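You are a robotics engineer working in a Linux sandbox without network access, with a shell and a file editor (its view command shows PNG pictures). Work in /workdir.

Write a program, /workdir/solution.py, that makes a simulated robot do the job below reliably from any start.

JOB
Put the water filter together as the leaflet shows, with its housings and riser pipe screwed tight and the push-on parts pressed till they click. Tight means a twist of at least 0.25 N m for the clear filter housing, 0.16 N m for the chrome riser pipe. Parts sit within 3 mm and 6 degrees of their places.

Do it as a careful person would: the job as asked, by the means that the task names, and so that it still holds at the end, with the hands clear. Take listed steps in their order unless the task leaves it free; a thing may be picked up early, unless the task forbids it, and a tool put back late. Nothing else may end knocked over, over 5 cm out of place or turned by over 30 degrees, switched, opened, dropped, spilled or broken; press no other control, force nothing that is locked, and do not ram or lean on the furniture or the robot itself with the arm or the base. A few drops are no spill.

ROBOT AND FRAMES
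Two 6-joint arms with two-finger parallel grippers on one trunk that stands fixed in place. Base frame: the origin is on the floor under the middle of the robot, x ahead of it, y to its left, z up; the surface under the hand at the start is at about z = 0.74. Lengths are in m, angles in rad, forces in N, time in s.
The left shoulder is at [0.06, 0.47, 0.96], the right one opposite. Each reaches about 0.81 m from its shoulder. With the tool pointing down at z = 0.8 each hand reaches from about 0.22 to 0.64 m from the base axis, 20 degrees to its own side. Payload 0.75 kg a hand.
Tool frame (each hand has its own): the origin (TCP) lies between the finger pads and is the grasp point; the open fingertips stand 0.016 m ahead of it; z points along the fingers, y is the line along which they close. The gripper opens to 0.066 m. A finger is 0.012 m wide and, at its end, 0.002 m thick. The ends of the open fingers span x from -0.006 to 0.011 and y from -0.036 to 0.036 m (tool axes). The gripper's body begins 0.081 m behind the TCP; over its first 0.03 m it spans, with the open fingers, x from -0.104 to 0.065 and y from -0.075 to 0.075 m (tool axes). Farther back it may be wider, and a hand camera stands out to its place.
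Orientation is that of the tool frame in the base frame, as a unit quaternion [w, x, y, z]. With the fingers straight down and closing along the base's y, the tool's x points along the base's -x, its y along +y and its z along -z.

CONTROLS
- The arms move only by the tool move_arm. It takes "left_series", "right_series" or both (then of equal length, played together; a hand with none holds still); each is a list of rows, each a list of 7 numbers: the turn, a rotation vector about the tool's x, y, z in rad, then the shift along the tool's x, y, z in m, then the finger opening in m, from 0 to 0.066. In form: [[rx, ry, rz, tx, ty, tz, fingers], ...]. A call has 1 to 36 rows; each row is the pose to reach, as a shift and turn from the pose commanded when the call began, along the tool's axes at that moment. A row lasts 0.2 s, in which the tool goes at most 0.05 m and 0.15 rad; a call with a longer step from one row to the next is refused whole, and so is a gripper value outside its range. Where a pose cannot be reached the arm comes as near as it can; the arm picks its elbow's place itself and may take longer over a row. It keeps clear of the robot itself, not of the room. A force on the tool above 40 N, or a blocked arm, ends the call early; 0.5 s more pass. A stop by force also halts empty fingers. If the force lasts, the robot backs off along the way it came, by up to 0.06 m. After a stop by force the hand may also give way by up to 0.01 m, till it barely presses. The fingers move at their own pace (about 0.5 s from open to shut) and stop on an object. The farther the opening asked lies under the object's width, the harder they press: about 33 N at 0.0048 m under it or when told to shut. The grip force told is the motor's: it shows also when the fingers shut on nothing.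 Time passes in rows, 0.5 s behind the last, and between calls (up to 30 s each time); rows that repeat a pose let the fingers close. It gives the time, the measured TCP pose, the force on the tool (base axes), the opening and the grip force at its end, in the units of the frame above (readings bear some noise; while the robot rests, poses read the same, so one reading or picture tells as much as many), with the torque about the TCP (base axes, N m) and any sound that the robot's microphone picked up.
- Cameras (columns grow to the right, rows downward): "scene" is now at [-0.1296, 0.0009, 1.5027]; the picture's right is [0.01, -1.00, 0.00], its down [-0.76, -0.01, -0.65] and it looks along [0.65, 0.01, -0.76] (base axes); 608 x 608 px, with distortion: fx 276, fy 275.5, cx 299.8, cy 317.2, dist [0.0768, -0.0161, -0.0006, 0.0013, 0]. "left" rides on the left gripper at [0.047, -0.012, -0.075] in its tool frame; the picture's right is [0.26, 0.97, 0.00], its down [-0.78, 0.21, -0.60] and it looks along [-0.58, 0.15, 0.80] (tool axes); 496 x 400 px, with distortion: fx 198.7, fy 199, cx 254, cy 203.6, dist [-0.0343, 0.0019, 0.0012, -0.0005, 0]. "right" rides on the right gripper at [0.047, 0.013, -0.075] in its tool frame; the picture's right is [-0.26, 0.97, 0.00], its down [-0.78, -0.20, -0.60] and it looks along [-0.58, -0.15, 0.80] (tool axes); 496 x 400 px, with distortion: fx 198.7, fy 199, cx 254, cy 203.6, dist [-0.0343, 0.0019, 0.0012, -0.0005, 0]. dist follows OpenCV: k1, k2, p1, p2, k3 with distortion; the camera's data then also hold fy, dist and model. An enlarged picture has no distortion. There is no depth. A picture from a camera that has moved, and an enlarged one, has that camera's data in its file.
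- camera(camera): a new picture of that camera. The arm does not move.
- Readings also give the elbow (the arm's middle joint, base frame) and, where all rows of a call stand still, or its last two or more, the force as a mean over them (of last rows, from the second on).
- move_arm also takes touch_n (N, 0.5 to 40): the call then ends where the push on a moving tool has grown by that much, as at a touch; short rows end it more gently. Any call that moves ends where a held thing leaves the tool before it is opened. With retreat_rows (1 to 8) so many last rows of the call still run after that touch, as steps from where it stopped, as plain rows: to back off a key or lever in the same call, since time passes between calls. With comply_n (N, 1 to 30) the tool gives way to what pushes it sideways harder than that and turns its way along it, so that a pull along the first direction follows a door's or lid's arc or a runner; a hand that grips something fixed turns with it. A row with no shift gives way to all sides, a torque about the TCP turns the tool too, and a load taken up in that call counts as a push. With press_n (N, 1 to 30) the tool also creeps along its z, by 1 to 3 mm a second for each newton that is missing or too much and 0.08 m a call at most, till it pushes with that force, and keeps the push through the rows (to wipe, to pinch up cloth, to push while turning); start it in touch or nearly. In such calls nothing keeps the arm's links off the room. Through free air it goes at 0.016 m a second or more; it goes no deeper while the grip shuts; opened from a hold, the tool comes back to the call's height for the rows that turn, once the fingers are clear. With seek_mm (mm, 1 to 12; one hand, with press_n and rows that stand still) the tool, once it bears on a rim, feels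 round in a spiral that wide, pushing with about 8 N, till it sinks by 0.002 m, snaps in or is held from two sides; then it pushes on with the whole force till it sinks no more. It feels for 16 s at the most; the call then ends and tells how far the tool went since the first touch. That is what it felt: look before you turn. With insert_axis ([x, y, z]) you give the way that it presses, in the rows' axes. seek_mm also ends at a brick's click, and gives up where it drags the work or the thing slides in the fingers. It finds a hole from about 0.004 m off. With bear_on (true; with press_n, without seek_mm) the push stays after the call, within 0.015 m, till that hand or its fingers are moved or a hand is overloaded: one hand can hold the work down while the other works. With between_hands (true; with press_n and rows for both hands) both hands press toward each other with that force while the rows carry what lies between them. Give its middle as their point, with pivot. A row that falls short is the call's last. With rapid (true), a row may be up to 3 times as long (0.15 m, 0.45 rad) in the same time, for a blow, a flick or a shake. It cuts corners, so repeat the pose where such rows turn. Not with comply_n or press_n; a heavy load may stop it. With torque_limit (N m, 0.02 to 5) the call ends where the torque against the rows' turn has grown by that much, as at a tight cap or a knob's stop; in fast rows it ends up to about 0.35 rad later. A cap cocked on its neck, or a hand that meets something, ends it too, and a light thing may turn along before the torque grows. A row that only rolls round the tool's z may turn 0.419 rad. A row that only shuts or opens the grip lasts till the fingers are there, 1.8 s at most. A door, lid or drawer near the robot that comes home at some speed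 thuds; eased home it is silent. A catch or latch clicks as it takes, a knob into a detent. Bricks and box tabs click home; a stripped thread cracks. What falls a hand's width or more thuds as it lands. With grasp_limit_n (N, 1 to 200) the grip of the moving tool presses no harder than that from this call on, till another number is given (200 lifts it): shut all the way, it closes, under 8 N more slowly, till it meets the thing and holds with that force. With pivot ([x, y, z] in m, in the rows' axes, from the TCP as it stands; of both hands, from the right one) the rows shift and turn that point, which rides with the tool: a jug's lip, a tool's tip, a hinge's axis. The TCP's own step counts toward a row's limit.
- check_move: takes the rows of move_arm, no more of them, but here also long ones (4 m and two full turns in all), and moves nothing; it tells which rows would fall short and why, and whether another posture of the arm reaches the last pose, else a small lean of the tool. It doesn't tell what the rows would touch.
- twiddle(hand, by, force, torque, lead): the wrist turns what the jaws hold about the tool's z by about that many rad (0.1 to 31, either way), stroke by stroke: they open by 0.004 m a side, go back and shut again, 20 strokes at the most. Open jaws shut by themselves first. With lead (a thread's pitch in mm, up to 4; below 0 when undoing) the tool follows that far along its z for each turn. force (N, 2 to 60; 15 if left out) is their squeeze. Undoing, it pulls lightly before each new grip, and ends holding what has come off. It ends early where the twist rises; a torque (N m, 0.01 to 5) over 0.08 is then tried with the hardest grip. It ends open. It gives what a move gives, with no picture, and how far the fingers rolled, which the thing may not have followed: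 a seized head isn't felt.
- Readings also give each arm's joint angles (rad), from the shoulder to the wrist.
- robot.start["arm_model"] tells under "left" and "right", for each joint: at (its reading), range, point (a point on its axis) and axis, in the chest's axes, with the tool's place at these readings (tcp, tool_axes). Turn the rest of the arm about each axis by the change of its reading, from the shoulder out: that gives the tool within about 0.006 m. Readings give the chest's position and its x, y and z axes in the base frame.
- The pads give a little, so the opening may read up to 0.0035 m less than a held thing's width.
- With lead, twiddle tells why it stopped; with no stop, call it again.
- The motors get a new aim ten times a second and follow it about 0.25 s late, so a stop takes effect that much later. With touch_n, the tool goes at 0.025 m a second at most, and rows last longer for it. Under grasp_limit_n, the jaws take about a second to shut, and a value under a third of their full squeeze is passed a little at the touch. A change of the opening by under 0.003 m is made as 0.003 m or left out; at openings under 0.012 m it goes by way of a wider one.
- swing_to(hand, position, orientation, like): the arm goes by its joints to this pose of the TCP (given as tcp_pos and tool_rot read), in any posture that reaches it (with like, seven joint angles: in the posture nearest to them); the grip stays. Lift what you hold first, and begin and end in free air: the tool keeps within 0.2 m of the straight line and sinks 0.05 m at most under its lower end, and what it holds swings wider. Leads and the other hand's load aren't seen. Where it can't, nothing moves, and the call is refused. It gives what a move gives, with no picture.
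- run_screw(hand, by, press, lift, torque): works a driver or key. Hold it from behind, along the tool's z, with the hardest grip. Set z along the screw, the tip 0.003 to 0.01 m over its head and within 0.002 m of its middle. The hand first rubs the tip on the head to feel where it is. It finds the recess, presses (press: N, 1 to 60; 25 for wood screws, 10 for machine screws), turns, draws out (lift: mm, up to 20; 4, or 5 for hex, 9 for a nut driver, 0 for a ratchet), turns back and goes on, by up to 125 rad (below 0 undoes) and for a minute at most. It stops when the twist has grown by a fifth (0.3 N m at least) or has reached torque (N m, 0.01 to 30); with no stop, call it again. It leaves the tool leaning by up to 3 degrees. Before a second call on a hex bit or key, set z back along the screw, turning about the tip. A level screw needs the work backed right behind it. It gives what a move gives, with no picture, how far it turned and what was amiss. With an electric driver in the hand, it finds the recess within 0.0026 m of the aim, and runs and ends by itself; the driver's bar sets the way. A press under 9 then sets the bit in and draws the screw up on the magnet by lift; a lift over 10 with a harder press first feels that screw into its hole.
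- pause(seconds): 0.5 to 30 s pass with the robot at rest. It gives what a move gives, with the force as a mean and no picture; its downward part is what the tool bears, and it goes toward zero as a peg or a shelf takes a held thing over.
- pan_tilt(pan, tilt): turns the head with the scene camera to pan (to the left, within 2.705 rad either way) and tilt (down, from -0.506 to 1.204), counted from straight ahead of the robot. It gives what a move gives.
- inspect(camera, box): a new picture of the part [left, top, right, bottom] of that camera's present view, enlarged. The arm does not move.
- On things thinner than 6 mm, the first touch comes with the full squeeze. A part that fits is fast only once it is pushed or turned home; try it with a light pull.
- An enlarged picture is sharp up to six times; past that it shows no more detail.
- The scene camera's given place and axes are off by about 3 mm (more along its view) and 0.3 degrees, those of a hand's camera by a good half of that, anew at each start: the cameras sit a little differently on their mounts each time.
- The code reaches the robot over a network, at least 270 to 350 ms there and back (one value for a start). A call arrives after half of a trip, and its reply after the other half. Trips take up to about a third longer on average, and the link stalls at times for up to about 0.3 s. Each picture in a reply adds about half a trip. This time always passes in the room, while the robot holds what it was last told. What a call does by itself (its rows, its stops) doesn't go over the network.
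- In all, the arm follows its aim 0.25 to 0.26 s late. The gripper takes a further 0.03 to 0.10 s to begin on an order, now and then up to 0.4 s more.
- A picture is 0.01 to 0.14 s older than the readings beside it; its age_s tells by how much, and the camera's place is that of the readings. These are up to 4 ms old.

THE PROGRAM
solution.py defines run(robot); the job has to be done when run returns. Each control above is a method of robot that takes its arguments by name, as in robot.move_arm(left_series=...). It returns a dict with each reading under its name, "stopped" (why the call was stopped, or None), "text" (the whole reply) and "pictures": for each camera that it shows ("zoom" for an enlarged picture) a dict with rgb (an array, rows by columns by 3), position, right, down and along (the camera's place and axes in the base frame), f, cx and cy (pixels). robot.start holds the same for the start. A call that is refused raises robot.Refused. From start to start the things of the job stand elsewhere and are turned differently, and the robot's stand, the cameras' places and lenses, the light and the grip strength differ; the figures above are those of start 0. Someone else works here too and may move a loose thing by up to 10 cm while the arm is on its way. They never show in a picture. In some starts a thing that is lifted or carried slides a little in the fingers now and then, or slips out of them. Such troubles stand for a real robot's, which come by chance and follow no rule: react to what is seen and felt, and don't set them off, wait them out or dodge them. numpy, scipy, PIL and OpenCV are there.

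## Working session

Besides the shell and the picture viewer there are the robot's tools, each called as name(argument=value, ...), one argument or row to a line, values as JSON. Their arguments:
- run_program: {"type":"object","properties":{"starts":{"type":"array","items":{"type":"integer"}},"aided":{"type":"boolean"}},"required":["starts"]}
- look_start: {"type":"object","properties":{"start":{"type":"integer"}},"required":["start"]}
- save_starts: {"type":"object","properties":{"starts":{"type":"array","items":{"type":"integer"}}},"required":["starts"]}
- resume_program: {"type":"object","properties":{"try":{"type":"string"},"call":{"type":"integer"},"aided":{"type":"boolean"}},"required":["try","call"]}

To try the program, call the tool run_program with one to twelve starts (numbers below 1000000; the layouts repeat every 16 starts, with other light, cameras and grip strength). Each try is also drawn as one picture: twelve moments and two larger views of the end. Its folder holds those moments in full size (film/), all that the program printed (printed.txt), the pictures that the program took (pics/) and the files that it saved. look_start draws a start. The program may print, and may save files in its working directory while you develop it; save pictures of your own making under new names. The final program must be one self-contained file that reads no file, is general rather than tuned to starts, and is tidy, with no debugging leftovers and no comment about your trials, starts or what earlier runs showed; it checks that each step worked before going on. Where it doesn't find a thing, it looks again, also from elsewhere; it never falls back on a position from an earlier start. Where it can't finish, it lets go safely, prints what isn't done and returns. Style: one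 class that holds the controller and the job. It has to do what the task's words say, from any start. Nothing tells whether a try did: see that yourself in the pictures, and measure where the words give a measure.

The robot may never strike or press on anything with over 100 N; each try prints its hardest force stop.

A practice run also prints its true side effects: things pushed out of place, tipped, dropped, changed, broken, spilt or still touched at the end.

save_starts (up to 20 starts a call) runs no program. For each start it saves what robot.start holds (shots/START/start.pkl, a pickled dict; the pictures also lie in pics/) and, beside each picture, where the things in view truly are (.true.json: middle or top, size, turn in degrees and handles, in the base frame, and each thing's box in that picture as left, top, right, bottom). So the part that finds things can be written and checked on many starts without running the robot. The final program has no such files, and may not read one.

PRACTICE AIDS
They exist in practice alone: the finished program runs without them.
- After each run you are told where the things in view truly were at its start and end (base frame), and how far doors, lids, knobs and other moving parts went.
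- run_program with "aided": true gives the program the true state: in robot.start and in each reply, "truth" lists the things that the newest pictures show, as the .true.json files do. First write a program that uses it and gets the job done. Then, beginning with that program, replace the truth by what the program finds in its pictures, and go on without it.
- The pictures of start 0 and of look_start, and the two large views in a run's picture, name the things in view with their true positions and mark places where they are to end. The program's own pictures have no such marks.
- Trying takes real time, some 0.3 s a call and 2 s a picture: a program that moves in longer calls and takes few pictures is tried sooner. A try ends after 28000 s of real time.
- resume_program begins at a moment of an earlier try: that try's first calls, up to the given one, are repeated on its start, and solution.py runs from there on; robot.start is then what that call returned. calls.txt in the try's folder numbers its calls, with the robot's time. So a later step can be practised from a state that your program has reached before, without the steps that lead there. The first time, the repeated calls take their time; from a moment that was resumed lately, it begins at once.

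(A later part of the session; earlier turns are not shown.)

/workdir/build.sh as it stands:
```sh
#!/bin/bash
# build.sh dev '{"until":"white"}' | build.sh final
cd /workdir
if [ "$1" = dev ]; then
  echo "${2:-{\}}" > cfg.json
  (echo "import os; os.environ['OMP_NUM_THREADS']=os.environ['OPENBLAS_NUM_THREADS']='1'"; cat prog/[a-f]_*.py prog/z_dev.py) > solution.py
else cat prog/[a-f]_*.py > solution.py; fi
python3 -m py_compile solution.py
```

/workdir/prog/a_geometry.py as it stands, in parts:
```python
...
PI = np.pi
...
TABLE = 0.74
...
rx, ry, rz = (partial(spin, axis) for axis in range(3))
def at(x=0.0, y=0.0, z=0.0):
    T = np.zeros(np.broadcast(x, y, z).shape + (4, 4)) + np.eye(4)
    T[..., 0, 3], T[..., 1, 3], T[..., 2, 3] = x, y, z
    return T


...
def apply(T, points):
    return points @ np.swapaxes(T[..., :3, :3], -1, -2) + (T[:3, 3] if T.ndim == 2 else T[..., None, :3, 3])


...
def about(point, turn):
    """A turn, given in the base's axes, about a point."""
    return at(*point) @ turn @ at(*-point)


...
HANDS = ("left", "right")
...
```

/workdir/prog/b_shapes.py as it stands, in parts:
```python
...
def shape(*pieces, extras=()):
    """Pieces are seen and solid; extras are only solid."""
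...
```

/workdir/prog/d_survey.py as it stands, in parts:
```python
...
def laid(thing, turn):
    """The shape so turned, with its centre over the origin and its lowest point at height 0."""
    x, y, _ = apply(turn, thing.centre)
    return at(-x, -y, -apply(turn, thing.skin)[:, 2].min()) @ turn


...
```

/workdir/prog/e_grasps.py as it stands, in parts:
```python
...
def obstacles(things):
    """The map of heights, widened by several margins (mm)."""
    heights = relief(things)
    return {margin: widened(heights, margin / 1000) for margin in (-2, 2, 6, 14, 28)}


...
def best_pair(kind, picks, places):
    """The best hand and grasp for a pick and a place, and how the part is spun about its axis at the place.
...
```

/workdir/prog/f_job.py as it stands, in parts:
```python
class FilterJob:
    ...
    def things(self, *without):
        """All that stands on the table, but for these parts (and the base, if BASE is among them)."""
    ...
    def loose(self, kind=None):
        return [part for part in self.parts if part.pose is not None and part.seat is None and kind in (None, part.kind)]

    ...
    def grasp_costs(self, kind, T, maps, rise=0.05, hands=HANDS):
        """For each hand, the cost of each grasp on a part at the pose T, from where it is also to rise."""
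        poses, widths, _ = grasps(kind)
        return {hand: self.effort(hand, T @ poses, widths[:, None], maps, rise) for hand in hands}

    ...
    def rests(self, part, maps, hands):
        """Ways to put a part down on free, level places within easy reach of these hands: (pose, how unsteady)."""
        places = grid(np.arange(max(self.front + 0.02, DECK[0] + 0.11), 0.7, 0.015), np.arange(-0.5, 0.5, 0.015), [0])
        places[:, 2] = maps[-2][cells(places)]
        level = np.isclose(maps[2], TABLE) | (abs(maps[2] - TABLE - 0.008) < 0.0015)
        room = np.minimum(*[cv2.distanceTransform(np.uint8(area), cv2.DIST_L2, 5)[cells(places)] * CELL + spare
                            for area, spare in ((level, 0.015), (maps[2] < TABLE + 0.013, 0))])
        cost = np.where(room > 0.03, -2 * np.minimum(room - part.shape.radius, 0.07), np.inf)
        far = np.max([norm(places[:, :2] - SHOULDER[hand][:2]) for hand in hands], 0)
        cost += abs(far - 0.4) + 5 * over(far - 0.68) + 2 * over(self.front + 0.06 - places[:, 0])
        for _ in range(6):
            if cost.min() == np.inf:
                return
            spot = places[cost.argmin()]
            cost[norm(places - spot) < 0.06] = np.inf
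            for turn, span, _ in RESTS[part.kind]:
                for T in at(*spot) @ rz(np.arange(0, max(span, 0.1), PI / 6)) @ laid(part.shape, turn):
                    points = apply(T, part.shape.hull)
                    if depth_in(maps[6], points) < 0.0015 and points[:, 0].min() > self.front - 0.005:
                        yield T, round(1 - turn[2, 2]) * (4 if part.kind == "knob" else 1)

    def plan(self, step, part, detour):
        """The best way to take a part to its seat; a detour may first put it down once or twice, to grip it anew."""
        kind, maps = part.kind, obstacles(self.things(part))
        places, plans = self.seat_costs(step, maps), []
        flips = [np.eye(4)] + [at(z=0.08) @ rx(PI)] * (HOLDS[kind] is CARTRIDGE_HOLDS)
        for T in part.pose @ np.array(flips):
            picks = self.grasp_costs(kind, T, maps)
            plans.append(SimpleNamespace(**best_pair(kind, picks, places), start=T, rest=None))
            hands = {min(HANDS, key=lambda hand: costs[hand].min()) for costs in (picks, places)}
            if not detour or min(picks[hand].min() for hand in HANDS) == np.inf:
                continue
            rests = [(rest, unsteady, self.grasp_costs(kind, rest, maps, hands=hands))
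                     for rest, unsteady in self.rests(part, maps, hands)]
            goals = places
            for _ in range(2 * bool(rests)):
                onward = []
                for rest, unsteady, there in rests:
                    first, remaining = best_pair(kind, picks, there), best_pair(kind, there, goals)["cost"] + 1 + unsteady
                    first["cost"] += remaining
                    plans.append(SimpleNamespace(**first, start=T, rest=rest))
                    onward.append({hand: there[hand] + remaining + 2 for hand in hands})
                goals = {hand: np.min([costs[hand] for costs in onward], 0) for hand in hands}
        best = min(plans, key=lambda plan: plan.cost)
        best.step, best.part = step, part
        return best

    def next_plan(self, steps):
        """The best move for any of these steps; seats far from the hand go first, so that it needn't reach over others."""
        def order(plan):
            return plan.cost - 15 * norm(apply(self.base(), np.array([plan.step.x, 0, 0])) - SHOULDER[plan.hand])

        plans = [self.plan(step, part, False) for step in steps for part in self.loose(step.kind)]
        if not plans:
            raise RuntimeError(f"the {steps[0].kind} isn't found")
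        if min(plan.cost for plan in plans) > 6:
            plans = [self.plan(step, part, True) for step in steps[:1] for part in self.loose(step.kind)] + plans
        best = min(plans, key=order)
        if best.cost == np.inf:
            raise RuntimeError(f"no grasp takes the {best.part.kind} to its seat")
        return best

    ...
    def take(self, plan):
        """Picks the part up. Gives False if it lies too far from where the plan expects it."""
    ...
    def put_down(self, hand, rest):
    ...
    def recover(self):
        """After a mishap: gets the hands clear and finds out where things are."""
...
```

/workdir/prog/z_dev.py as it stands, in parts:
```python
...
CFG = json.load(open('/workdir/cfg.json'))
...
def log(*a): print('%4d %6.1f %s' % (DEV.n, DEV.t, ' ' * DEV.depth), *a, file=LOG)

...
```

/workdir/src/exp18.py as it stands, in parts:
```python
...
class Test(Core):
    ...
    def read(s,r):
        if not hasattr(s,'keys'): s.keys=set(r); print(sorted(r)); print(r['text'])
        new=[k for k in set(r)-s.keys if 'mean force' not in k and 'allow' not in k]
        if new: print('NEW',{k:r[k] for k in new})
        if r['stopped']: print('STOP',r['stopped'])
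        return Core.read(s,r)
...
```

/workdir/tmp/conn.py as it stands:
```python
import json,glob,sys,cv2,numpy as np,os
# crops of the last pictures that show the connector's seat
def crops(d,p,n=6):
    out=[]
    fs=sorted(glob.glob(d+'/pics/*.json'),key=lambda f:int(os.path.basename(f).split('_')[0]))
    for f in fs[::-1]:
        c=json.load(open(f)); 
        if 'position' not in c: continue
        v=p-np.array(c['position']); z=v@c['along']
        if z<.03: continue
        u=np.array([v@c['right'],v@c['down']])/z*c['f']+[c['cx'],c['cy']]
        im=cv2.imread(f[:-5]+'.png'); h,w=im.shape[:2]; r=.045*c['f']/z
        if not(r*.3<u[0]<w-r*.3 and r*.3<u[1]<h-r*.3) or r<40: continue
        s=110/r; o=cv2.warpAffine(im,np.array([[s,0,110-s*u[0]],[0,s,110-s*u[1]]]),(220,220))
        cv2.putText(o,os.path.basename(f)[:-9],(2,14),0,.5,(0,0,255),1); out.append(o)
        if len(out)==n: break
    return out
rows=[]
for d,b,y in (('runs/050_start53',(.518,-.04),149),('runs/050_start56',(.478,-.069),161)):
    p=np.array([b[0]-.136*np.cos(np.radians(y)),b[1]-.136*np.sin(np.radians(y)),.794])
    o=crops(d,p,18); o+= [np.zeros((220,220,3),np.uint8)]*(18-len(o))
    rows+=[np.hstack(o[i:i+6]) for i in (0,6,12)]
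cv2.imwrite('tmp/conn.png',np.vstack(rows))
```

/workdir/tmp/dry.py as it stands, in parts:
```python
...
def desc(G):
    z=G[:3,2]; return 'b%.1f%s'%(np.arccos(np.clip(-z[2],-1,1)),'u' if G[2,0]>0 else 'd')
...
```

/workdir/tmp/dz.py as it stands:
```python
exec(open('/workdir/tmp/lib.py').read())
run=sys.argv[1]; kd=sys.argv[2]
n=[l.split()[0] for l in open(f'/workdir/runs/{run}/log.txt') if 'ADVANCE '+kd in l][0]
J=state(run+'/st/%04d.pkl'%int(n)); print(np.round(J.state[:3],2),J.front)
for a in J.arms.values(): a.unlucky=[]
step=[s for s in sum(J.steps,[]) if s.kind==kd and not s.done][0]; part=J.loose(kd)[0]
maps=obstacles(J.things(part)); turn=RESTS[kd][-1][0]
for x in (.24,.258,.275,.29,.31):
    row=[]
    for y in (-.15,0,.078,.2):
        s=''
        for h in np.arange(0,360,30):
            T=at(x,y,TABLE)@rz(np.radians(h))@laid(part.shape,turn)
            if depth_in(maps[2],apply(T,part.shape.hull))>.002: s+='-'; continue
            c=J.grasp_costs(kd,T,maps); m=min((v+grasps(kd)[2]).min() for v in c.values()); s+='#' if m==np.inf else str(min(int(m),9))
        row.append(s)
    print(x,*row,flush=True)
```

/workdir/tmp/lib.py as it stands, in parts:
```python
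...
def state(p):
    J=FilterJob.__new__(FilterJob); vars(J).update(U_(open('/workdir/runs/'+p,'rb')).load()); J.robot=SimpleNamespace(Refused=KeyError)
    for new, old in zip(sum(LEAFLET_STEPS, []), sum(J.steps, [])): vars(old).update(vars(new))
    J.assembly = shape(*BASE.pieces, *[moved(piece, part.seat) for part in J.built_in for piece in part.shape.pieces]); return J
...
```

```bash
cd /workdir && sed -i '/brink = over/,/for _ in range(6)/s/range(6)/range(9)/' prog/f_job.py && sed -n 446,452p prog/f_job.py && cat > tmp/dq.py <<'E'
exec(open('/workdir/tmp/lib.py').read())
import itertools
for run in sys.argv[1:]:
  n=[l.split()[0] for l in open(f'/workdir/runs/{run}/log.txt') if 'ADVANCE conn' in l][0]
  J=state(run+'/st/%04d.pkl'%int(n))
  for a in J.arms.values(): a.unlucky=[]
  step=J.steps[3][0]; part=J.loose('connector')[0]; maps=obstacles(J.things(part))
  print(run,sorted({(round(float(T[0,3]),2),round(float(T[1,3]),2)) for T,r in J.rests(part,maps,HANDS)}))
  T0=part.pose
  for h in range(0,360,45):
    part.pose=about(apply(T0,part.shape.centre),rz(np.radians(h)))@T0; t=time.time()
    p=J.next_plan([step]); print(h,'%.1f'%p.cost,p.hand,desc(p.grasp),None if p.rest is None else np.round(p.rest[:2,3]*100),'%.0fs'%(time.time()-t))
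E
python tmp/dq.py 053_start70; python tmp/dry.py 6 10
```

```text
        far = np.max([norm(places[:, :2] - SHOULDER[hand][:2]) for hand in hands], 0)
        brink = over(max(self.front + 0.06, DECK[0] + 0.16) - places[:, 0])
        cost += abs(far - 0.4) + 5 * over(far - 0.68) + 2 * brink
        for _ in range(9):
            if cost.min() == np.inf:
                return
            spot, risk = places[cost.argmin()], 30 * brink[cost.argmin()]
053_start70 [(0.26, 0.04), (0.26, 0.1), (0.27, 0.02), (0.27, 0.03), (0.27, 0.05), (0.27, 0.06), (0.27, 0.08), (0.27, 0.09), (0.27, 0.11), (0.27, 0.12), (0.28, 0.02), (0.28, 0.06), (0.28, 0.08), (0.28, 0.12), (0.28, 0.15), (0.28, 0.16), (0.28, 0.17), (0.29, 0.02), (0.29, 0.06), (0.29, 0.08), (0.29, 0.12), (0.29, 0.14), (0.29, 0.18), (0.3, 0.03), (0.3, 0.05), (0.3, 0.09), (0.3, 0.11), (0.3, 0.14), (0.3, 0.18), (0.31, 0.04), (0.31, 0.1), (0.31, 0.14), (0.31, 0.18), (0.32, 0.15), (0.32, 0.16), (0.32, 0.17), (0.4, -0.08), (0.4, -0.06), (0.4, -0.05), (0.41, -0.08), (0.41, -0.05), (0.42, -0.09), (0.42, -0.04), (0.43, -0.08), (0.43, -0.05), (0.43, -0.02), (0.43, -0.0), (0.43, 0.01), (0.44, -0.08), (0.44, -0.06), (0.44, -0.05), (0.44, -0.02), (0.44, 0.01), (0.45, -0.03), (0.45, 0.02), (0.46, -0.08), (0.46, -0.06), (0.46, -0.05), (0.46, -0.02), (0.46, 0.01), (0.47, -0.08), (0.47, -0.05), (0.47, -0.02), (0.47, -0.0), (0.47, 0.01), (0.47, 0.06), (0.48, -0.09), (0.48, -0.04), (0.48, 0.04), (0.48, 0.07), (0.49, -0.08), (0.49, -0.05), (0.49, -0.02), (0.49, -0.0), (0.49, 0.01), (0.49, 0.03), (0.49, 0.08), (0.5, -0.08), (0.5, -0.06), (0.5, -0.05), (0.5, -0.02), (0.5, 0.01), (0.5, 0.04), (0.5, 0.07), (0.51, -0.03), (0.51, 0.02), (0.51, 0.04), (0.51, 0.07), (0.52, -0.02), (0.52, 0.01), (0.52, 0.06), (0.53, -0.02), (0.53, -0.0), (0.53, 0.01),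 (0.55, -0.02), (0.55, -0.0), (0.55, 0.01), (0.56, -0.02), (0.56, 0.01), (0.57, -0.03), (0.57, 0.02), (0.58, -0.02), (0.58, 0.01), (0.59, -0.02), (0.59, -0.0), (0.59, 0.01)]
0 7.7 right l1.0d [31. 18.] 3s
45 8.1 right l2.0u [51. -3.] 3s
90 7.7 right l1.0d [31. 18.] 3s
135 7.0 right l1.0u [31. 18.] 3s
180 7.0 right l1.0u [31. 18.] 3s
225 7.4 right l1.0d [31. 18.] 3s
270 7.0 right l1.0u [31. 18.] 3s
315 7.7 right l1.0u [31. 18.] 3s
6 rc0.6 rinL:0.4 rinL:0.9 rinL:1.2 whiR:0.2 blaR:0.1 greR:0.1 houL:0.6[rb0.0d 3.2][rb0.0d 3.2] houL:0.4[lb0.0d 2.4][lb0.0d 2.4] houL:0.4[lb0.0d 4.4][lb0.0d 4.4] conR>(0.28,0.17)9.3 conL:3.4 risR:1.7[rb0.2d 1.4][rb0.8d 0.7] spoR:3.1 knoR:0.8 8s
10 drag(1,0.12,l) rc2.4 rinL:0.3 rinL:0.5 rinL:0.8 greR:0.9 blaR:0.2 whiR:0.2 houL:0.6[lb0.6u 1.0][lb0.6u 1.0] houL>(0.31,0.15)5.7 houL:0.7[lb0.0d 3.2][lb0.0d 3.2] houL:4.6[lb0.0d 1.8][lb0.0d 1.8] conR:2.9 risR>(0.35,-0.14)3.4 risL:0.5[lb0.6d 0.7][lb1.0d 0.5] spoR>(0.32,-0.14)14.4 spoR>(0.36,-0.12)8.9 spoL:3.2 knoR>(0.35,-0.14)3.5 knoL:1.9 38s
```

```bash
cd /workdir && sed 's/^maps=obstacles(J.things(part));/maps=obstacles(J.things(part)); maps[14]=maps[int(sys.argv[3])];/' tmp/dz.py > tmp/dz2.py && (python tmp/dz2.py 053_start70 connector 6 > tmp/a.txt & python tmp/dz2.py 053_start70 connector 2 > tmp/b.txt; wait); cat tmp/a.txt tmp/b.txt; (python tmp/dz2.py 053_start70 riser 14 > tmp/a.txt & python tmp/dz2.py 053_start70 housing 14 > tmp/b.txt; wait); cat tmp/a.txt tmp/b.txt
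```

```text
[ 0.4  0.  -2. ] 0.23519999999999996
0.24 122243344211 22####44###1 111254434411 111244333221
0.258 122131122111 2##32####55# 111121113111 11--22222-12
0.275 212111111111 44##411###54 222112115424 21--12211-22
0.29 222222121111 --##----##-- 442222112424 21--12211-22
0.31 65-346441134 ------------ 44#42212#744 21--2121--22
[ 0.4  0.  -2. ] 0.23519999999999996
0.24 122232332211 12####42#5#1 111242422211 111224322211
0.258 122131122111 242123##5444 111121112111 11--22222-12
0.275 212111111111 44##2112##44 121112111312 21--12211-12
0.29 222222121111 --##----##-- 222122112324 21--12211-22
0.31 55-346431134 ------------ 44#32212#644 21--2121--22
[ 0.4  0.  -2. ] 0.23519999999999996
0.24 1-----44---1 ############ 121424434#41 1-----3-----
0.258 1-----3----1 5###---####- 121223324412 1-----3-----
0.275 2-----2----- --#-----##-- 242121124443 1-----2-----
0.29 2-----2----- --#--------- 4333---2#44- 1-----1-----
0.31 3----------- ------------ --7-----45-- 2-----1-----
[ 0.4  0.  -2. ] 0.23519999999999996
0.24 1-----3----- 11###33####1 001#33333#11 0-----3-----
0.258 5-----3----- --##----##-- 111112213311 0-----2-----
0.275 ------------ ------------ 111111111312 0-----1-----
0.29 ------------ ------------ --21----44-- 0-----------
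0.31 ------------ ------------ ------------ 1-----------
```

```bash
cd /workdir && python - <<'E'
p='/workdir/prog/f_job.py'; s=open(p).read()
s=s.replace('''    def plan(self, step, part, detour):
        """The best way to take a part to its seat; a detour may first put it down once or twice, to grip it anew."""
        kind, maps = part.kind, obstacles(self.things(part))
''','''    def plan(self, step, part, detour, margin=14):
        """The best way to take a part to its seat, with the gripper's body a margin (mm) off other things.

        A detour may first put the part down once or twice, to grip it anew.
        """
        kind, maps = part.kind, obstacles(self.things(part))
        maps[14] = maps[margin]
''')
s=s.replace('''        if min(plan.cost for plan in plans) > 6:
            plans = [self.plan(step, part, True) for step in steps[:1] for part in self.loose(step.kind)] + plans
''','''        for bearable, margin in ((6, 14), (100, 6), (100, 2)):
            if min(plan.cost for plan in plans) > bearable:
                plans = [self.plan(steps[0], part, True, margin) for part in self.loose(steps[0].kind)] + plans
''')
open(p,'w').write(s)
E
cat > tmp/e39.py <<'E'
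def experiment(s):
    step = s.steps[3][0]; part = s.loose('connector')[0]; rng = np.random.default_rng(1)
    def fetch(goal_fn):
        for k in range(4):
            try:
                p = goal_fn()
                if p is None: return False
                if s.take(p): s.put_down(p.hand, p.rest @ rz(p.spin)); return True
            except RuntimeError as e:
                log('EXPFAIL', e); s.recover()
    def to(x, y, h):
        def f():
            if part.pose is None: raise RuntimeError('lost')
            maps = obstacles(s.things(part)); maps[14] = maps[6]; rest = at(x, y, TABLE) @ rz(np.radians(h)) @ laid(part.shape, ry(PI / 2))
            b = best_pair('connector', s.grasp_costs('connector', part.pose, maps), s.grasp_costs('connector', rest, maps))
            log('TO', x, y, h, b['hand'], '%.1f' % b['cost'], desc(b['grasp']))
            return None if b['cost'] == np.inf else SimpleNamespace(**b, start=part.pose, rest=rest, part=part, step=step)
        return f
    def out():
        p = s.next_plan([step])
        if p.rest is None: return to(.31, .19, 240)()
        return p
    fetch(out)
    for x, y, h in ((.258, .078, 210), (.245, .09, 180), (.275, .078, 150), (.258, .078, 240), (.245, .0, 180), (.258, .0, 90), (.29, .078, 270), (.245, .2, 150)):
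        if fetch(to(x, y, h)): s.recover(); fetch(out)
    s.prepare = lambda: None; CFG['until'] = 'riser'; s.run()
E
./build.sh dev '{"resume":"/workdir/runs/053_start70/st/0612.pkl","exp":"/workdir/tmp/e39.py"}'
```

```text
(no output)
```

resume_program(
  try="053_start70",
  call=612,
  aided=true,
)

```text
start 70: the program ran to its end; ended at 1928 s after 500 calls; force stops 0; side effects: none; picture: runs/057_start70/film.png
truly, at the start (base frame, m): white filter base middle [0.372, 0.029, 0.764], turned -112.0 degrees; red seal ring middle [0.299, 0.423, 0.757], turned 88.0 degrees; white sediment cartridge middle [0.485, -0.203, 0.788], turned 96.0 degrees; red seal ring middle [0.297, 0.345, 0.757], turned 88.0 degrees; black carbon cartridge middle [0.583, -0.177, 0.78], turned 4.0 degrees; red seal ring middle [0.294, 0.267, 0.757], turned 88.0 degrees; green mineral cartridge middle [0.508, -0.128, 0.78], turned -63.0 degrees; clear filter housing middle [0.429, 0.419, 0.793], turned 88.0 degrees; clear filter housing middle [0.427, 0.341, 0.793], turned 88.0 degrees; clear filter housing middle [0.424, 0.263, 0.793], turned 88.0 degrees; chrome riser pipe middle [0.328, -0.297, 0.759], turned 53.0 degrees; chrome swivel spout middle [0.383, -0.248, 0.757], turned -38.0 degrees; blue tap knob middle [0.375, -0.395, 0.756], turned 9.0 degrees; orange hose connector middle [0.399, -0.307, 0.757], turned 154.0 degrees; green housing board middle [0.367, 0.343, 0.747], turned -92.0 degrees; beige cartridge board middle [0.359, -0.293, 0.751], turned -89.0 degrees
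truly, at the end (base frame, m): white filter base middle [0.371, 0.029, 0.764], turned -112.0 degrees; red seal ring middle [0.401, 0.101, 0.772], turned -148.0 degrees; white sediment cartridge middle [0.401, 0.102, 0.81], turned 58.0 degrees; red seal ring middle [0.37, 0.029, 0.772], turned -44.0 degrees; black carbon cartridge middle [0.371, 0.029, 0.81], turned 28.0 degrees; red seal ring middle [0.342, -0.044, 0.772], turned 4.0 degrees; green mineral cartridge middle [0.342, -0.044, 0.81], turned 65.0 degrees; clear filter housing middle [0.342, -0.043, 0.819], turned -31.0 degrees; clear filter housing middle [0.371, 0.029, 0.819], turned -91.0 degrees; clear filter housing middle [0.401, 0.101, 0.819], turned -46.0 degrees; chrome riser pipe middle [0.329, -0.298, 0.759], turned 16.0 degrees; chrome swivel spout middle [0.383, -0.248, 0.757], turned -38.0 degrees; blue tap knob middle [0.375, -0.395, 0.756], turned 9.0 degrees; orange hose connector middle [0.422, 0.155, 0.794], turned 11.0 degrees; green housing board middle [0.367, 0.343, 0.747], turned -92.0 degrees; water filter leaflet middle [0.728, 0.128, 0.873], turned -77.0 degrees
```

```bash
cd /workdir && grep -v "large\|  press\|sight\| grip " runs/057_start70/log.txt | cut -c1-150 | head -170
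```

```text
 613    0.0  PLAN connector -0.136 right 7.7 lean1.0d az0.0 z31 spin 0.00 rest 3.5s
 613    0.0  take 
 616 1075.3   track connector rs q0.57 n35 off [ 1  2 -1] [-1.  -4.3 -2.8] d=[-0.8 -0.1 -0.3] tilt 89/90 
 622 1084.0   closein 4 dFz [0.3 0.8 0.7] F [-5.  -4.5  4.3] miss [-0.5  0.7  1.5]
 624 1087.2  put_down right 
 628 1097.3   track connector rs q0.67 n18 off [ 22 -13  11] [ 0.4  0.5 -1.4] d=[ 0.  -0.2 -0.2] tilt 91/91 
 632 1104.2   creep 1 [ 0.7  2.4 -0.9] F [ -5.7 -16.3   7.9]
 635 1108.9  TO 0.258 0.078 210 left 2.6 lean1.4u az0.0 z18
 635 1108.9  take 
 640 1123.5   track connector ls q0.64 n66 off [-6  3  7] [0.4 5.4 0.4] d=[-0.8 -0.2  0.4] tilt 89/90 
 646 1132.3   closein 4 dFz [ 0.6 -0.3 -0.2] F [-0.6  1.2  3. ] miss [-1.5 -1.4  0. ]
 648 1135.4  put_down left 
 651 1138.9   track connector ls q0.57 n25 off [0 0 0] [0.5 0.6 0.2] d=[-0.7 -0.  -0. ] tilt 90/91 
 655 1146.4   creep 2 [ 0.4 -0.7 -2. ] F [-3.   5.7 11.1]
 658 1151.0  recover
 668 1156.1   survey 
 668 1156.1    track connector s q0.67 n38 off [ 0  0 -8] [1.8 0.5 0.2] d=[-0.5 -0.   0.2] tilt 89/90 
 668 1156.1    track riser s q0.45 n51 off [0 0 8] [ 0.2 -0.4  0.1] d=[-1.9  1.2  1.6] tilt 96/96 
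 668 1156.1    track spout s q0.38 n51 off [ 0  0 11] [-0.1  0.4 -0.1] d=[-2.6  0.7  0.8] tilt 89/90 
 668 1156.1    track knob s q0.69 n20 off [0 0 0] [-0.5 -0.1 -0.1] d=[-2.8  1.4  2.7] tilt 0/0 
 668 1156.1  PLAN connector -0.136 left 7.7 lean1.8d az0.3 z19 spin -0.26 rest 2.8s
 668 1156.1  take 
 671 1173.7   track connector ls q0.67 n80 off [ -2   3 -12] [ 1.8 -0.2  0.2] d=[-0.5 -0.7  0.2] tilt 89/90 
 677 1182.5   closein 4 dFz [-1.1 -0.9  4.9] F [-4.7  9.8  8.7] miss [ 0.6 -0.7 -0.5]
 679 1185.5  put_down left 
 683 1195.4   track connector ls q0.64 n36 off [ 19 -10   5] [ 0.2  0.2 -1.2] d=[ 0.  -0.3 -0.9] tilt 88/89 
 686 1201.2   creep 1 [-0.   0.3 -1.5] F [-3.1 -1.6 10. ]
 689 1205.4  TO 0.245 0.09 180 left 4.1 lean1.8d az0.3 z19
 689 1205.4  take 
 692 1207.7   track connector ls q0.67 n79 off [0 0 3] [-0.6  1.4 -0.2] d=[ 0.1  0.9 -0.2] tilt 90/90 
 700 1219.0   closein 4 dFz [-0.9 -0.5 -0.7] F [-6.7  0.1  2.8] miss [ 0.4 -1.   0.1]
 702 1222.0  put_down left 
 706 1233.1   track connector ls q0.60 n25 off [ 0  3 -1] [-0.5 -0.3 -1.2] d=[ 0.2 -0.5 -0.3] tilt 89/90 
 710 1239.8   creep 1 [ 0.3 -0.3 -0.2] F [ 0.2  0.5 16.8]
 713 1244.5  recover
 723 1251.8   survey 
 723 1251.8    track connector s q0.65 n26 off [0 1 0] [-0.6  2.  -0.1] d=[ 0.   0.5 -0.1] tilt 89/90 
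 723 1251.8    track riser s q0.45 n51 off [0 0 9] [ 0.3 -0.4  0.1] d=[-1.9  1.2  1.7] tilt 96/96 
 723 1251.8    track spout s q0.38 n51 off [0 1 8] [-0.1  0.3 -0.1] d=[-2.6  0.6  0.9] tilt 89/90 
 723 1251.8    track knob s q0.66 n20 off [0 0 0] [-0.5 -0.1 -0.1] d=[-2.8  1.4  2.7] tilt 0/0 
 723 1251.8  PLAN connector -0.136 left 7.3 lean1.8d az0.3 z19 spin -0.26 rest 2.7s
 723 1251.8  take 
 726 1269.7   track connector ls q0.69 n78 off [0 6 0] [-0.8  1.3  0.1] d=[-0.2 -0.3  0.1] tilt 89/90 
 732 1278.5   closein 4 dFz [-0.5  0.3 -0.4] F [-2.4  4.   3. ] miss [ 0.1 -0.5 -1.8]
 734 1281.5  put_down left 
 738 1292.6   track connector ls q0.63 n37 off [-3  1  0] [-0.1 -0.2 -0.7] d=[ 0.1 -0.2 -1. ] tilt 90/90 
 743 1301.1   creep 2 [ 1.6  0.2 -1.7] F [-4.9 -0.3 13.8]
 746 1305.4  TO 0.275 0.078 150 left 2.1 lean1.2u az0.3 z21
 746 1305.4  take 
 749 1313.6   track connector ls q0.66 n75 off [-4  2 -3] [ 1.8  1.4 -0.9] d=[ 0.4  0.9 -0.9] tilt 90/90 
 754 1321.2   closein 4 dFz [0.8 1.4 1. ] F [2.2 0.7 3.6] miss [ 0.5 -0.4 -0.2]
 756 1324.2  put_down left 
 759 1330.5   track connector ls q0.46 n22 off [ 6 10  2] [-0.1  0.2  0.5] d=[-0.9  0.4  0.9] tilt 89/90 
 760 1332.8   resync left [-0.8  1.9  0.8 -8.  -4.3  8. ]
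 764 1338.3   creep 1 [ 0.1 -0.3 -0.1] F [-4.4  9.8 13.2]
 767 1342.5  recover
 777 1347.6   survey 
 777 1347.6    track connector s q0.67 n36 off [ 0  1 -3] [ 0.2  1.  -0. ] d=[-0.2  0.5 -0. ] tilt 89/90 
 777 1347.6    track riser s q0.43 n51 off [0 0 7] [ 0.3 -0.4  0.1] d=[-1.9  1.2  1.6] tilt 96/96 
 777 1347.6    track spout s q0.38 n51 off [0 0 8] [-0.1  0.3 -0.1] d=[-2.6  0.6  0.9] tilt 89/90 
 777 1347.6    track knob s q0.68 n20 off [0 0 0] [-0.5 -0.1 -0.1] d=[-2.8  1.4  2.7] tilt 0/0 
 777 1347.6  PLAN connector -0.136 left 5.3 lean1.2u az0.3 z21 spin -0.26 rest 2.8s
 777 1347.6  take 
 780 1363.5   track connector ls q0.60 n37 off [ 0  0 -3] [-0.3  0.7 -0.1] d=[-0.6  0.2 -0.1] tilt 89/90 
 786 1372.2   closein 4 dFz [-0.3  0.3 -0.9] F [-2.9  6.   3.2] miss [0.7 1.  0.8]
 788 1375.3  put_down left 
 791 1381.5   track connector ls q0.54 n49 off [-1  0  5] [ 0.  -1.1 -2.6] d=[ 0.7  0.8 -0.5] tilt 89/90 
 795 1388.9   creep 2 [ 0.  -0.  -2.1] F [-6.7 -0.6 12. ]
 798 1392.9  TO 0.258 0.078 240 left 4.0 lean1.6d az0.3 z22
 798 1392.9  take 
 801 1400.5   track connector ls q0.66 n79 off [ 0  0 -3] [-1.5 -0.9 -0.3] d=[ 0.2  0.6 -0.3] tilt 90/90 
 809 1411.8   closein 4 dFz [-0.4  0.  -1. ] F [ 1.3 -1.   2.8] miss [0.  0.9 0.4]
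 811 1414.8  put_down left 
 815 1424.2   track connector ls q0.64 n43 off [ 20 -12  -2] [ 0.1 -0.2 -3.7] d=[-0.5  0.2  0.4] tilt 91/92 
 818 1430.0   creep 1 [ 0.2 -0.4 -0.1] F [-0.3  3.  17.1]
 821 1434.2  recover
 831 1439.7   survey 
 831 1439.7    track connector s q0.60 n39 off [0 0 3] [-0.6  0.5 -0.2] d=[-0.  -0.  -0.2] tilt 89/90 
 831 1439.7    track riser s q0.45 n51 off [0 0 8] [ 0.3 -0.4  0.1] d=[-1.9  1.2  1.6] tilt 96/96 
 831 1439.7    track spout s q0.38 n51 off [ 0  0 10] [-0.1  0.4 -0.1] d=[-2.5  0.7  0.8] tilt 89/90 
 831 1439.7    track knob s q0.66 n20 off [0 0 0] [-0.5 -0.1 -0.1] d=[-2.8  1.4  2.7] tilt 0/0 
 831 1439.7  PLAN connector -0.136 left 7.3 lean1.8d az0.3 z19 spin -0.26 rest 2.7s
 831 1439.7  take 
 834 1456.0   track connector ls q0.65 n80 off [-4  2  2] [-0.8 -0.2 -0. ] d=[-0.1 -0.7 -0. ] tilt 89/90 
 841 1466.0   closein 4 dFz [ 0.4 -1.3  0.2] F [-2.9  5.9  3.4] miss [1.7 0.6 0.7]
 843 1469.1  put_down left 
 847 1478.3   track connector ls q0.58 n28 off [-7  4 -2] [-0.3 -0.2 -0.4] d=[ 0.  -0.2 -0.3] tilt 90/90 
 850 1484.1   creep 1 [ 1.7  0.1 -0.1] F [-5.9  1.1 12.5]
 853 1488.3  TO 0.245 0.0 180 left 4.5 lean1.8d az0.3 z19
 853 1488.3  take 
 856 1489.7   track connector ls q0.67 n79 off [0 0 2] [1.8 0.5 0. ] d=[-0.6 -0.   0. ] tilt 90/90 
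 861 1497.3   closein 4 dFz [1.1 0.4 1. ] F [-6.3 -0.2  4.2] miss [0.4 0.  0.4]
 863 1500.4  put_down left 
 867 1511.4   track connector ls q0.62 n42 off [ 0  2 -1] [-0.3 -0.3 -0.7] d=[-0.  -0.3  0.2] tilt 89/90 
 871 1518.5   creep 1 [ 0.3 -0.3 -0. ] F [-5.8 12.  15.9]
 874 1522.5  recover
 884 1530.0   survey 
 884 1530.0    track connector s q0.65 n24 off [0 0 0] [ 0.5 -5.   0. ] d=[-0.9  0.4  0. ] tilt 89/90 
 884 1530.0    track riser s q0.45 n51 off [0 0 8] [ 0.3 -0.4  0.1] d=[-1.9  1.2  1.6] tilt 96/96 
 884 1530.0    track spout s q0.38 n51 off [0 0 9] [-0.1  0.4 -0.1] d=[-2.6  0.7  0.9] tilt 89/90 
 884 1530.0    track knob s q0.68 n20 off [0 0 0] [-0.5 -0.1 -0.1] d=[-2.8  1.4  2.7] tilt 0/0 
 884 1530.0  PLAN connector -0.136 left 7.7 lean1.8d az0.3 z19 spin -0.26 rest 2.8s
 884 1530.0  take 
 887 1548.2   track connector ls q0.68 n78 off [0 6 0] [ 0.3 -5.8  0.3] d=[-1.1 -0.4  0.3] tilt 89/90 
 895 1559.5   closein 4 dFz [-0.9 -0.6  0.9] F [-3.   4.1  3.8] miss [ 1.8 -0.4 -0.7]
 897 1562.5  put_down left 
 901 1573.6   track connector ls q0.59 n31 off [-15   8  -1] [-0.1 -0.1 -0.4] d=[ 0.5 -0.  -0.4] tilt 90/91 
 904 1579.2   creep 1 [ 1.8  0.2 -1.3] F [-1.4  0.  11.5]
 907 1583.2  TO 0.258 0.0 90 left 3.1 lean0.8u az0.3 z28
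 907 1583.2  take 
 911 1592.7   track connector ls q0.65 n70 off [ -5   3 -10] [ 2.4 -0.7 -0.9] d=[ 0.  -0.3 -0.9] tilt 90/90 
 917 1601.5   closein 4 dFz [1.5 3.  3.5] F [2.1 0.8 3.9] miss [-0.2 -0.7  0.3]
 919 1604.5  put_down left 
 922 1610.6   track connector ls q0.52 n30 off [ 8  0 -3] [ 0.3  1.2 -0.1] d=[-0.5 -0.3 -0.4] tilt 89/90 
 925 1616.2   creep 1 [ 0.4 -1.1 -0.1] F [-3.5  8.  12.5]
 928 1620.4  recover
 938 1626.1   survey 
 938 1626.1    track connector s q0.64 n30 off [0 0 4] [ 0.7 -2.4  0. ] d=[-0.7  0.   0. ] tilt 89/90 
 938 1626.1    track riser s q0.44 n51 off [0 0 8] [ 0.3 -0.4  0.1] d=[-1.9  1.2  1.6] tilt 96/96 
 938 1626.1    track spout s q0.39 n51 off [ 0  0 10] [-0.1  0.4 -0.1] d=[-2.5  0.7  0.9] tilt 89/90 
 938 1626.1    track knob s q0.67 n20 off [0 0 0] [-0.5 -0.1 -0.1] d=[-2.8  1.4  2.7] tilt 0/0 
 938 1626.1  PLAN connector -0.136 left 3.1 lean0.8u az0.3 z28 spin -0.26  2.8s
 938 1626.1  TO 0.31 0.19 240 left 3.8 lean0.8u az0.3 z28
 938 1626.1  take 
 941 1642.5   track connector ls q0.60 n60 off [0 0 8] [ 0.5 -3.   0.5] d=[-0.8 -0.5  0.5] tilt 89/90 
 949 1654.0   closein 4 dFz [1.5 1.7 2.5] F [0.6 1.1 5.7] miss [2.4 2.  0.9]
 951 1657.0  put_down left 
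 955 1666.8   track connector ls q0.45 n20 off [1 0 0] [-0.2 -0.4  0. ] d=[-0.8 -2.1 -0.4] tilt 90/91 
 958 1672.3   creep 1 [ 0.2 -0.2 -0.2] F [-5.   6.6 16.2]
 961 1676.5  TO 0.29 0.078 270 left 5.1 lean1.6d az0.3 z22
 961 1676.5  take 
 965 1685.7   track connector ls q0.63 n77 off [-4  2  7] [-0.   2.2 -0.5] d=[-0.4 -0.4 -0.5] tilt 89/90 
 971 1694.5   closein 4 dFz [-1.2 -0.3 -0.2] F [ 0.4 -0.5  3.8] miss [-0.1 -1.   0.8]
 973 1697.5  put_down left 
 976 1701.0   track connector ls q0.59 n25 off [ 5  0 -2] [0.2 0.1 0.1] d=[-0.9 -0.4  0.7] tilt 90/90 
 980 1707.8   creep 1 [ 0.6 -1.  -1.4] F [-5.4  7.6 13.9]
 983 1712.0  recover
 993 1717.2   survey 
 993 1717.2    track connector s q0.62 n30 off [0 0 4] [ 0.2 -1.5 -0.1] d=[-0.1  0.  -0.1] tilt 90/90 
 993 1717.2    track riser s q0.45 n51 off [0 0 8] [ 0.3 -0.4  0.1] d=[-1.9  1.2  1.6] tilt 96/96 
 993 1717.2    track spout s q0.38 n51 off [0 0 9] [-0.1  0.4 -0.1] d=[-2.6  0.7  0.8] tilt 89/90 
 993 1717.2    track knob s q0.68 n20 off [0 0 0] [-0.5 -0.1 -0.1] d=[-2.8  1.4  2.7] tilt 0/0 
 993 1717.2  PLAN connector -0.136 left 8.3 lean1.8d az0.3 z19 spin -0.26 rest 2.6s
 993 1717.2  take 
 996 1732.9   track connector ls q0.61 n65 off [0 0 6] [ 0.1 -2.  -0.1] d=[-0.3 -0.5 -0.1] tilt 90/90 
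1002 1741.6   closein 4 dFz [ 0.2  0.5 -0.6] F [ 0.9 -1.8  2.5] miss [-0.8  0.2 -0.4]
1004 1744.7  put_down left 
1007 1752.1   track connector ls q0.65 n35 off [ 0  0 -6] [-0.2 -0.1 -0.7] d=[-0.3 -0.3 -0.8] tilt 89/90 
1011 1758.9   creep 1 [ 1.   0.  -1.2] F [-4.8 -1.5 14. ]
1014 1763.1  TO 0.245 0.2 150 left 4.0 lean1.6u az0.3 z16
1014 1763.1  take 
1017 1771.3   track connector ls q0.67 n72 off [-4  2 -3] [ 3.9  1.  -1. ] d=[ 0.5  0.5 -1. ] tilt 90/90 
1023 1780.1   closein 4 dFz [ 0.6 -1.5 -0.4] F [-5.3 -0.5  3.1] miss [-0.2 -0.  -0.5]
1025 1783.1  put_down left 
1028 1788.4   track connector ls q0.64 n47 off [-10 -20   8] [-0.2  0.5 -4.1] d=[-0.7 -0.   0.8] tilt 91/92 
1032 1795.3   creep 1 [ 0.3 -0.4 -0.4] F [-2.5  5.9 22.4]
1035 1800.0  recover
1045 1804.3   survey 
1045 1804.3    track connector s q0.65 n27 off [ 0  0 -4] [-0.8  0.3 -0.1] d=[-0.1 -0.2 -0.1] tilt 89/90 
1045 1804.3    track riser s q0.43 n51 off [0 0 7] [ 0.3 -0.4  0.1] d=[-1.9  1.2  1.6] tilt 96/96 
1045 1804.3    track spout s q0.37 n51 off [0 0 8] [-0.1  0.3 -0.1] d=[-2.6  0.6  0.9] tilt 89/90 
1045 1804.3    track knob s q0.66 n20 off [0 0 0] [-0.4 -0.1 -0.1] d=[-2.8  1.4  2.7] tilt 0/0 
1045 1804.3  PLAN connector -0.136 left 7.7 lean2.0d az0.3 z17 spin -0.26 rest 2.7s
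1045 1804.3  take 
1049 1824.2   track connector ls q0.69 n78 off [ 2  4 -5] [-0.8 -0.1 -0.3] d=[-0.2 -0.6 -0.3] tilt 89/90 
1056 1834.2   closein 4 dFz [ 0.7  0.3 -0.1] F [ 1.8 -0.9  3.1] miss [ 0.5 -0.1  0.5]
1058 1837.2  put_down left 
1062 1849.3   track connector ls q0.56 n21 off [-12   7  -6] [-0.   0.6 -1.6] d=[-0.3  0.1  0.1] tilt 90/91 
1065 1854.8   creep 1 [ 1.8  0.4 -0.2] F [-5.4  0.7 12.7]
1068 1859.0  === ADVANCE connector cpu 70 ([0.371, 0.029, 0.764], -112.0)
```

```bash
cd /workdir && grep -v "move_arm$\|inspect$" runs/056_start85/calls.txt | head -20; grep -v "move_arm$\|inspect$" runs/056_start88/calls.txt | head; sed -i "s|for d,b,y in .*|for d,b,y in eval(sys.argv[1]):|; s|crops(d,p,18); o+= \[np.zeros((220,220,3),np.uint8)\]\*(18-len(o))|crops(d,p,12); o+= [np.zeros((220,220,3),np.uint8)]*(12-len(o))|; s|(0,6,12)|(0,6)|" tmp/conn.py; python tmp/conn.py "(('runs/056_start88',(.478,-.07),161),('runs/056_start92',(.474,-.032),163))"
```

```text
1 0.9 s swing_to
2 1.9 s swing_to
116 198.6 s swing_to
246 394.3 s swing_to
334 510.5 s swing_to
702 1154.3 s swing_to
1260 2148.7 s swing_to
1 0.9 s swing_to
2 1.9 s swing_to
189 317.8 s swing_to
197 325.8 s swing_to
199 328.1 s swing_to
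201 330.5 s swing_to
203 332.8 s swing_to
205 335.1 s swing_to
331 524.5 s swing_to
372 609.5 s swing_to
```

View /workdir/tmp/conn.png

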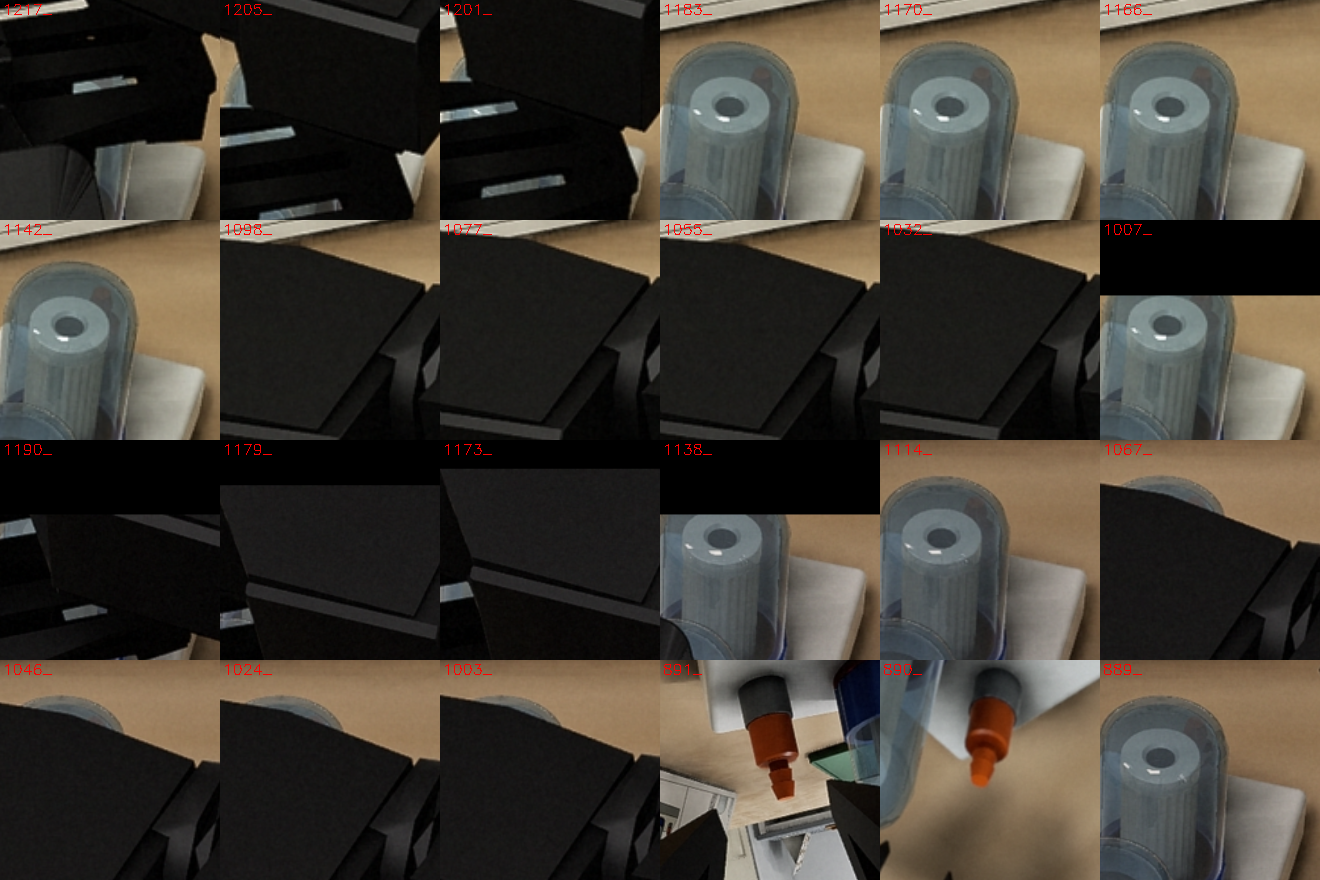

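```bash
cd /workdir && awk '{printf "%s%s", ($4=="inspect"?"i":($4=="swing_to"?"["$1"]":".")), (NR%150==0?"\n":"")}' runs/056_start85/calls.txt; echo; sed -n 1245,1275p runs/056_start85/calls.txt | tr '\n' ';'; echo; awk '{printf "%s%s", ($4=="inspect"?"i":($4=="swing_to"?"["$1"]":".")), (NR%150==0?"\n":"")}' runs/056_start88/calls.txt | head -4
```

```text
[1][2]..iiiiiiiii.i.i.i.i.i.i..i.i.i.i.i.i.iiiiiiiii.ii.iii.i.i.i.iii.i.ii.ii.i.iii.........................ii.ii......[116].....iiiiiiiii.iiii.i.ii..........
iii...iii.......iii.ii...........iii.iii.........iii.ii........ii..........ii..............iii.[246]..iii.......iii.ii...........iii.iii...........iii.ii.
...........iii.iii.......iii.ii..[334]............iii...iii.........iii.ii............iii..iii..iii.........iii..ii...................i...................
.i.....................i.....................i................ii...........................i.....ii.ii...........iii.iii.iii...........iii.iii........
...........i.....................i....................i....................i..................iii....[702].........................i..................iii.
ii............ii..........ii.........iii.iii.iii.........iii.iii.................i....................i....................i....................i.....
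...............i....................i....................i....................i....................i......iii.......................i...........iii.ii
.........iii....iii...........iii.ii............iii..iii.iii............iii..ii..................i....................i....................i..........
......ii......................i.....ii.ii..........iii..iii[1260]............iii.ii..........iii..iii........iii.........iii............iiiiii...........ii
i..
1245 2118.7 s move_arm;1246 2120.0 s move_arm;1247 2125.8 s move_arm;1248 2127.6 s move_arm;1249 2132.9 s move_arm;1250 2138.6 s move_arm;1251 2139.9 s move_arm;1252 2140.2 s inspect;1253 2140.7 s inspect;1254 2141.2 s inspect;1255 2143.9 s move_arm;1256 2145.1 s move_arm;1257 2145.4 s inspect;1258 2145.9 s inspect;1259 2146.4 s inspect;1260 2148.7 s swing_to;1261 2149.9 s move_arm;1262 2151.2 s move_arm;1263 2152.4 s move_arm;1264 2153.6 s move_arm;1265 2155.4 s move_arm;1266 2157.3 s move_arm;1267 2159.1 s move_arm;1268 2160.9 s move_arm;1269 2162.1 s move_arm;1270 2163.4 s move_arm;1271 2164.6 s move_arm;1272 2166.4 s move_arm;1273 2166.7 s inspect;1274 2167.2 s inspect;1275 2167.7 s inspect;
[1][2]..iiiiiiiii.i.i.i.i.i.i..i.i.i.i.i.i.iiiiiiiiii.iiiii.i.i.iii.i.ii.i.ii..........iii..iii........iii..ii............iii...iii.....iii.ii..........ii
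i.ii........iiiiiiiii.ii...........iii[189]....iii[197].[199].[201].[203].[205].....iii.ii............ii.ii.......ii.ii...........iii.iii......iii.ii...........ii.ii.........
ii.ii...........iii...iii.iii.[331]..........iii..ii.................i.....[372]................i................ii...........................ii.ii...........
iii..iii.iii........iii..ii.................i....................i................ii........................i......ii.ii..........ii........ii........
```

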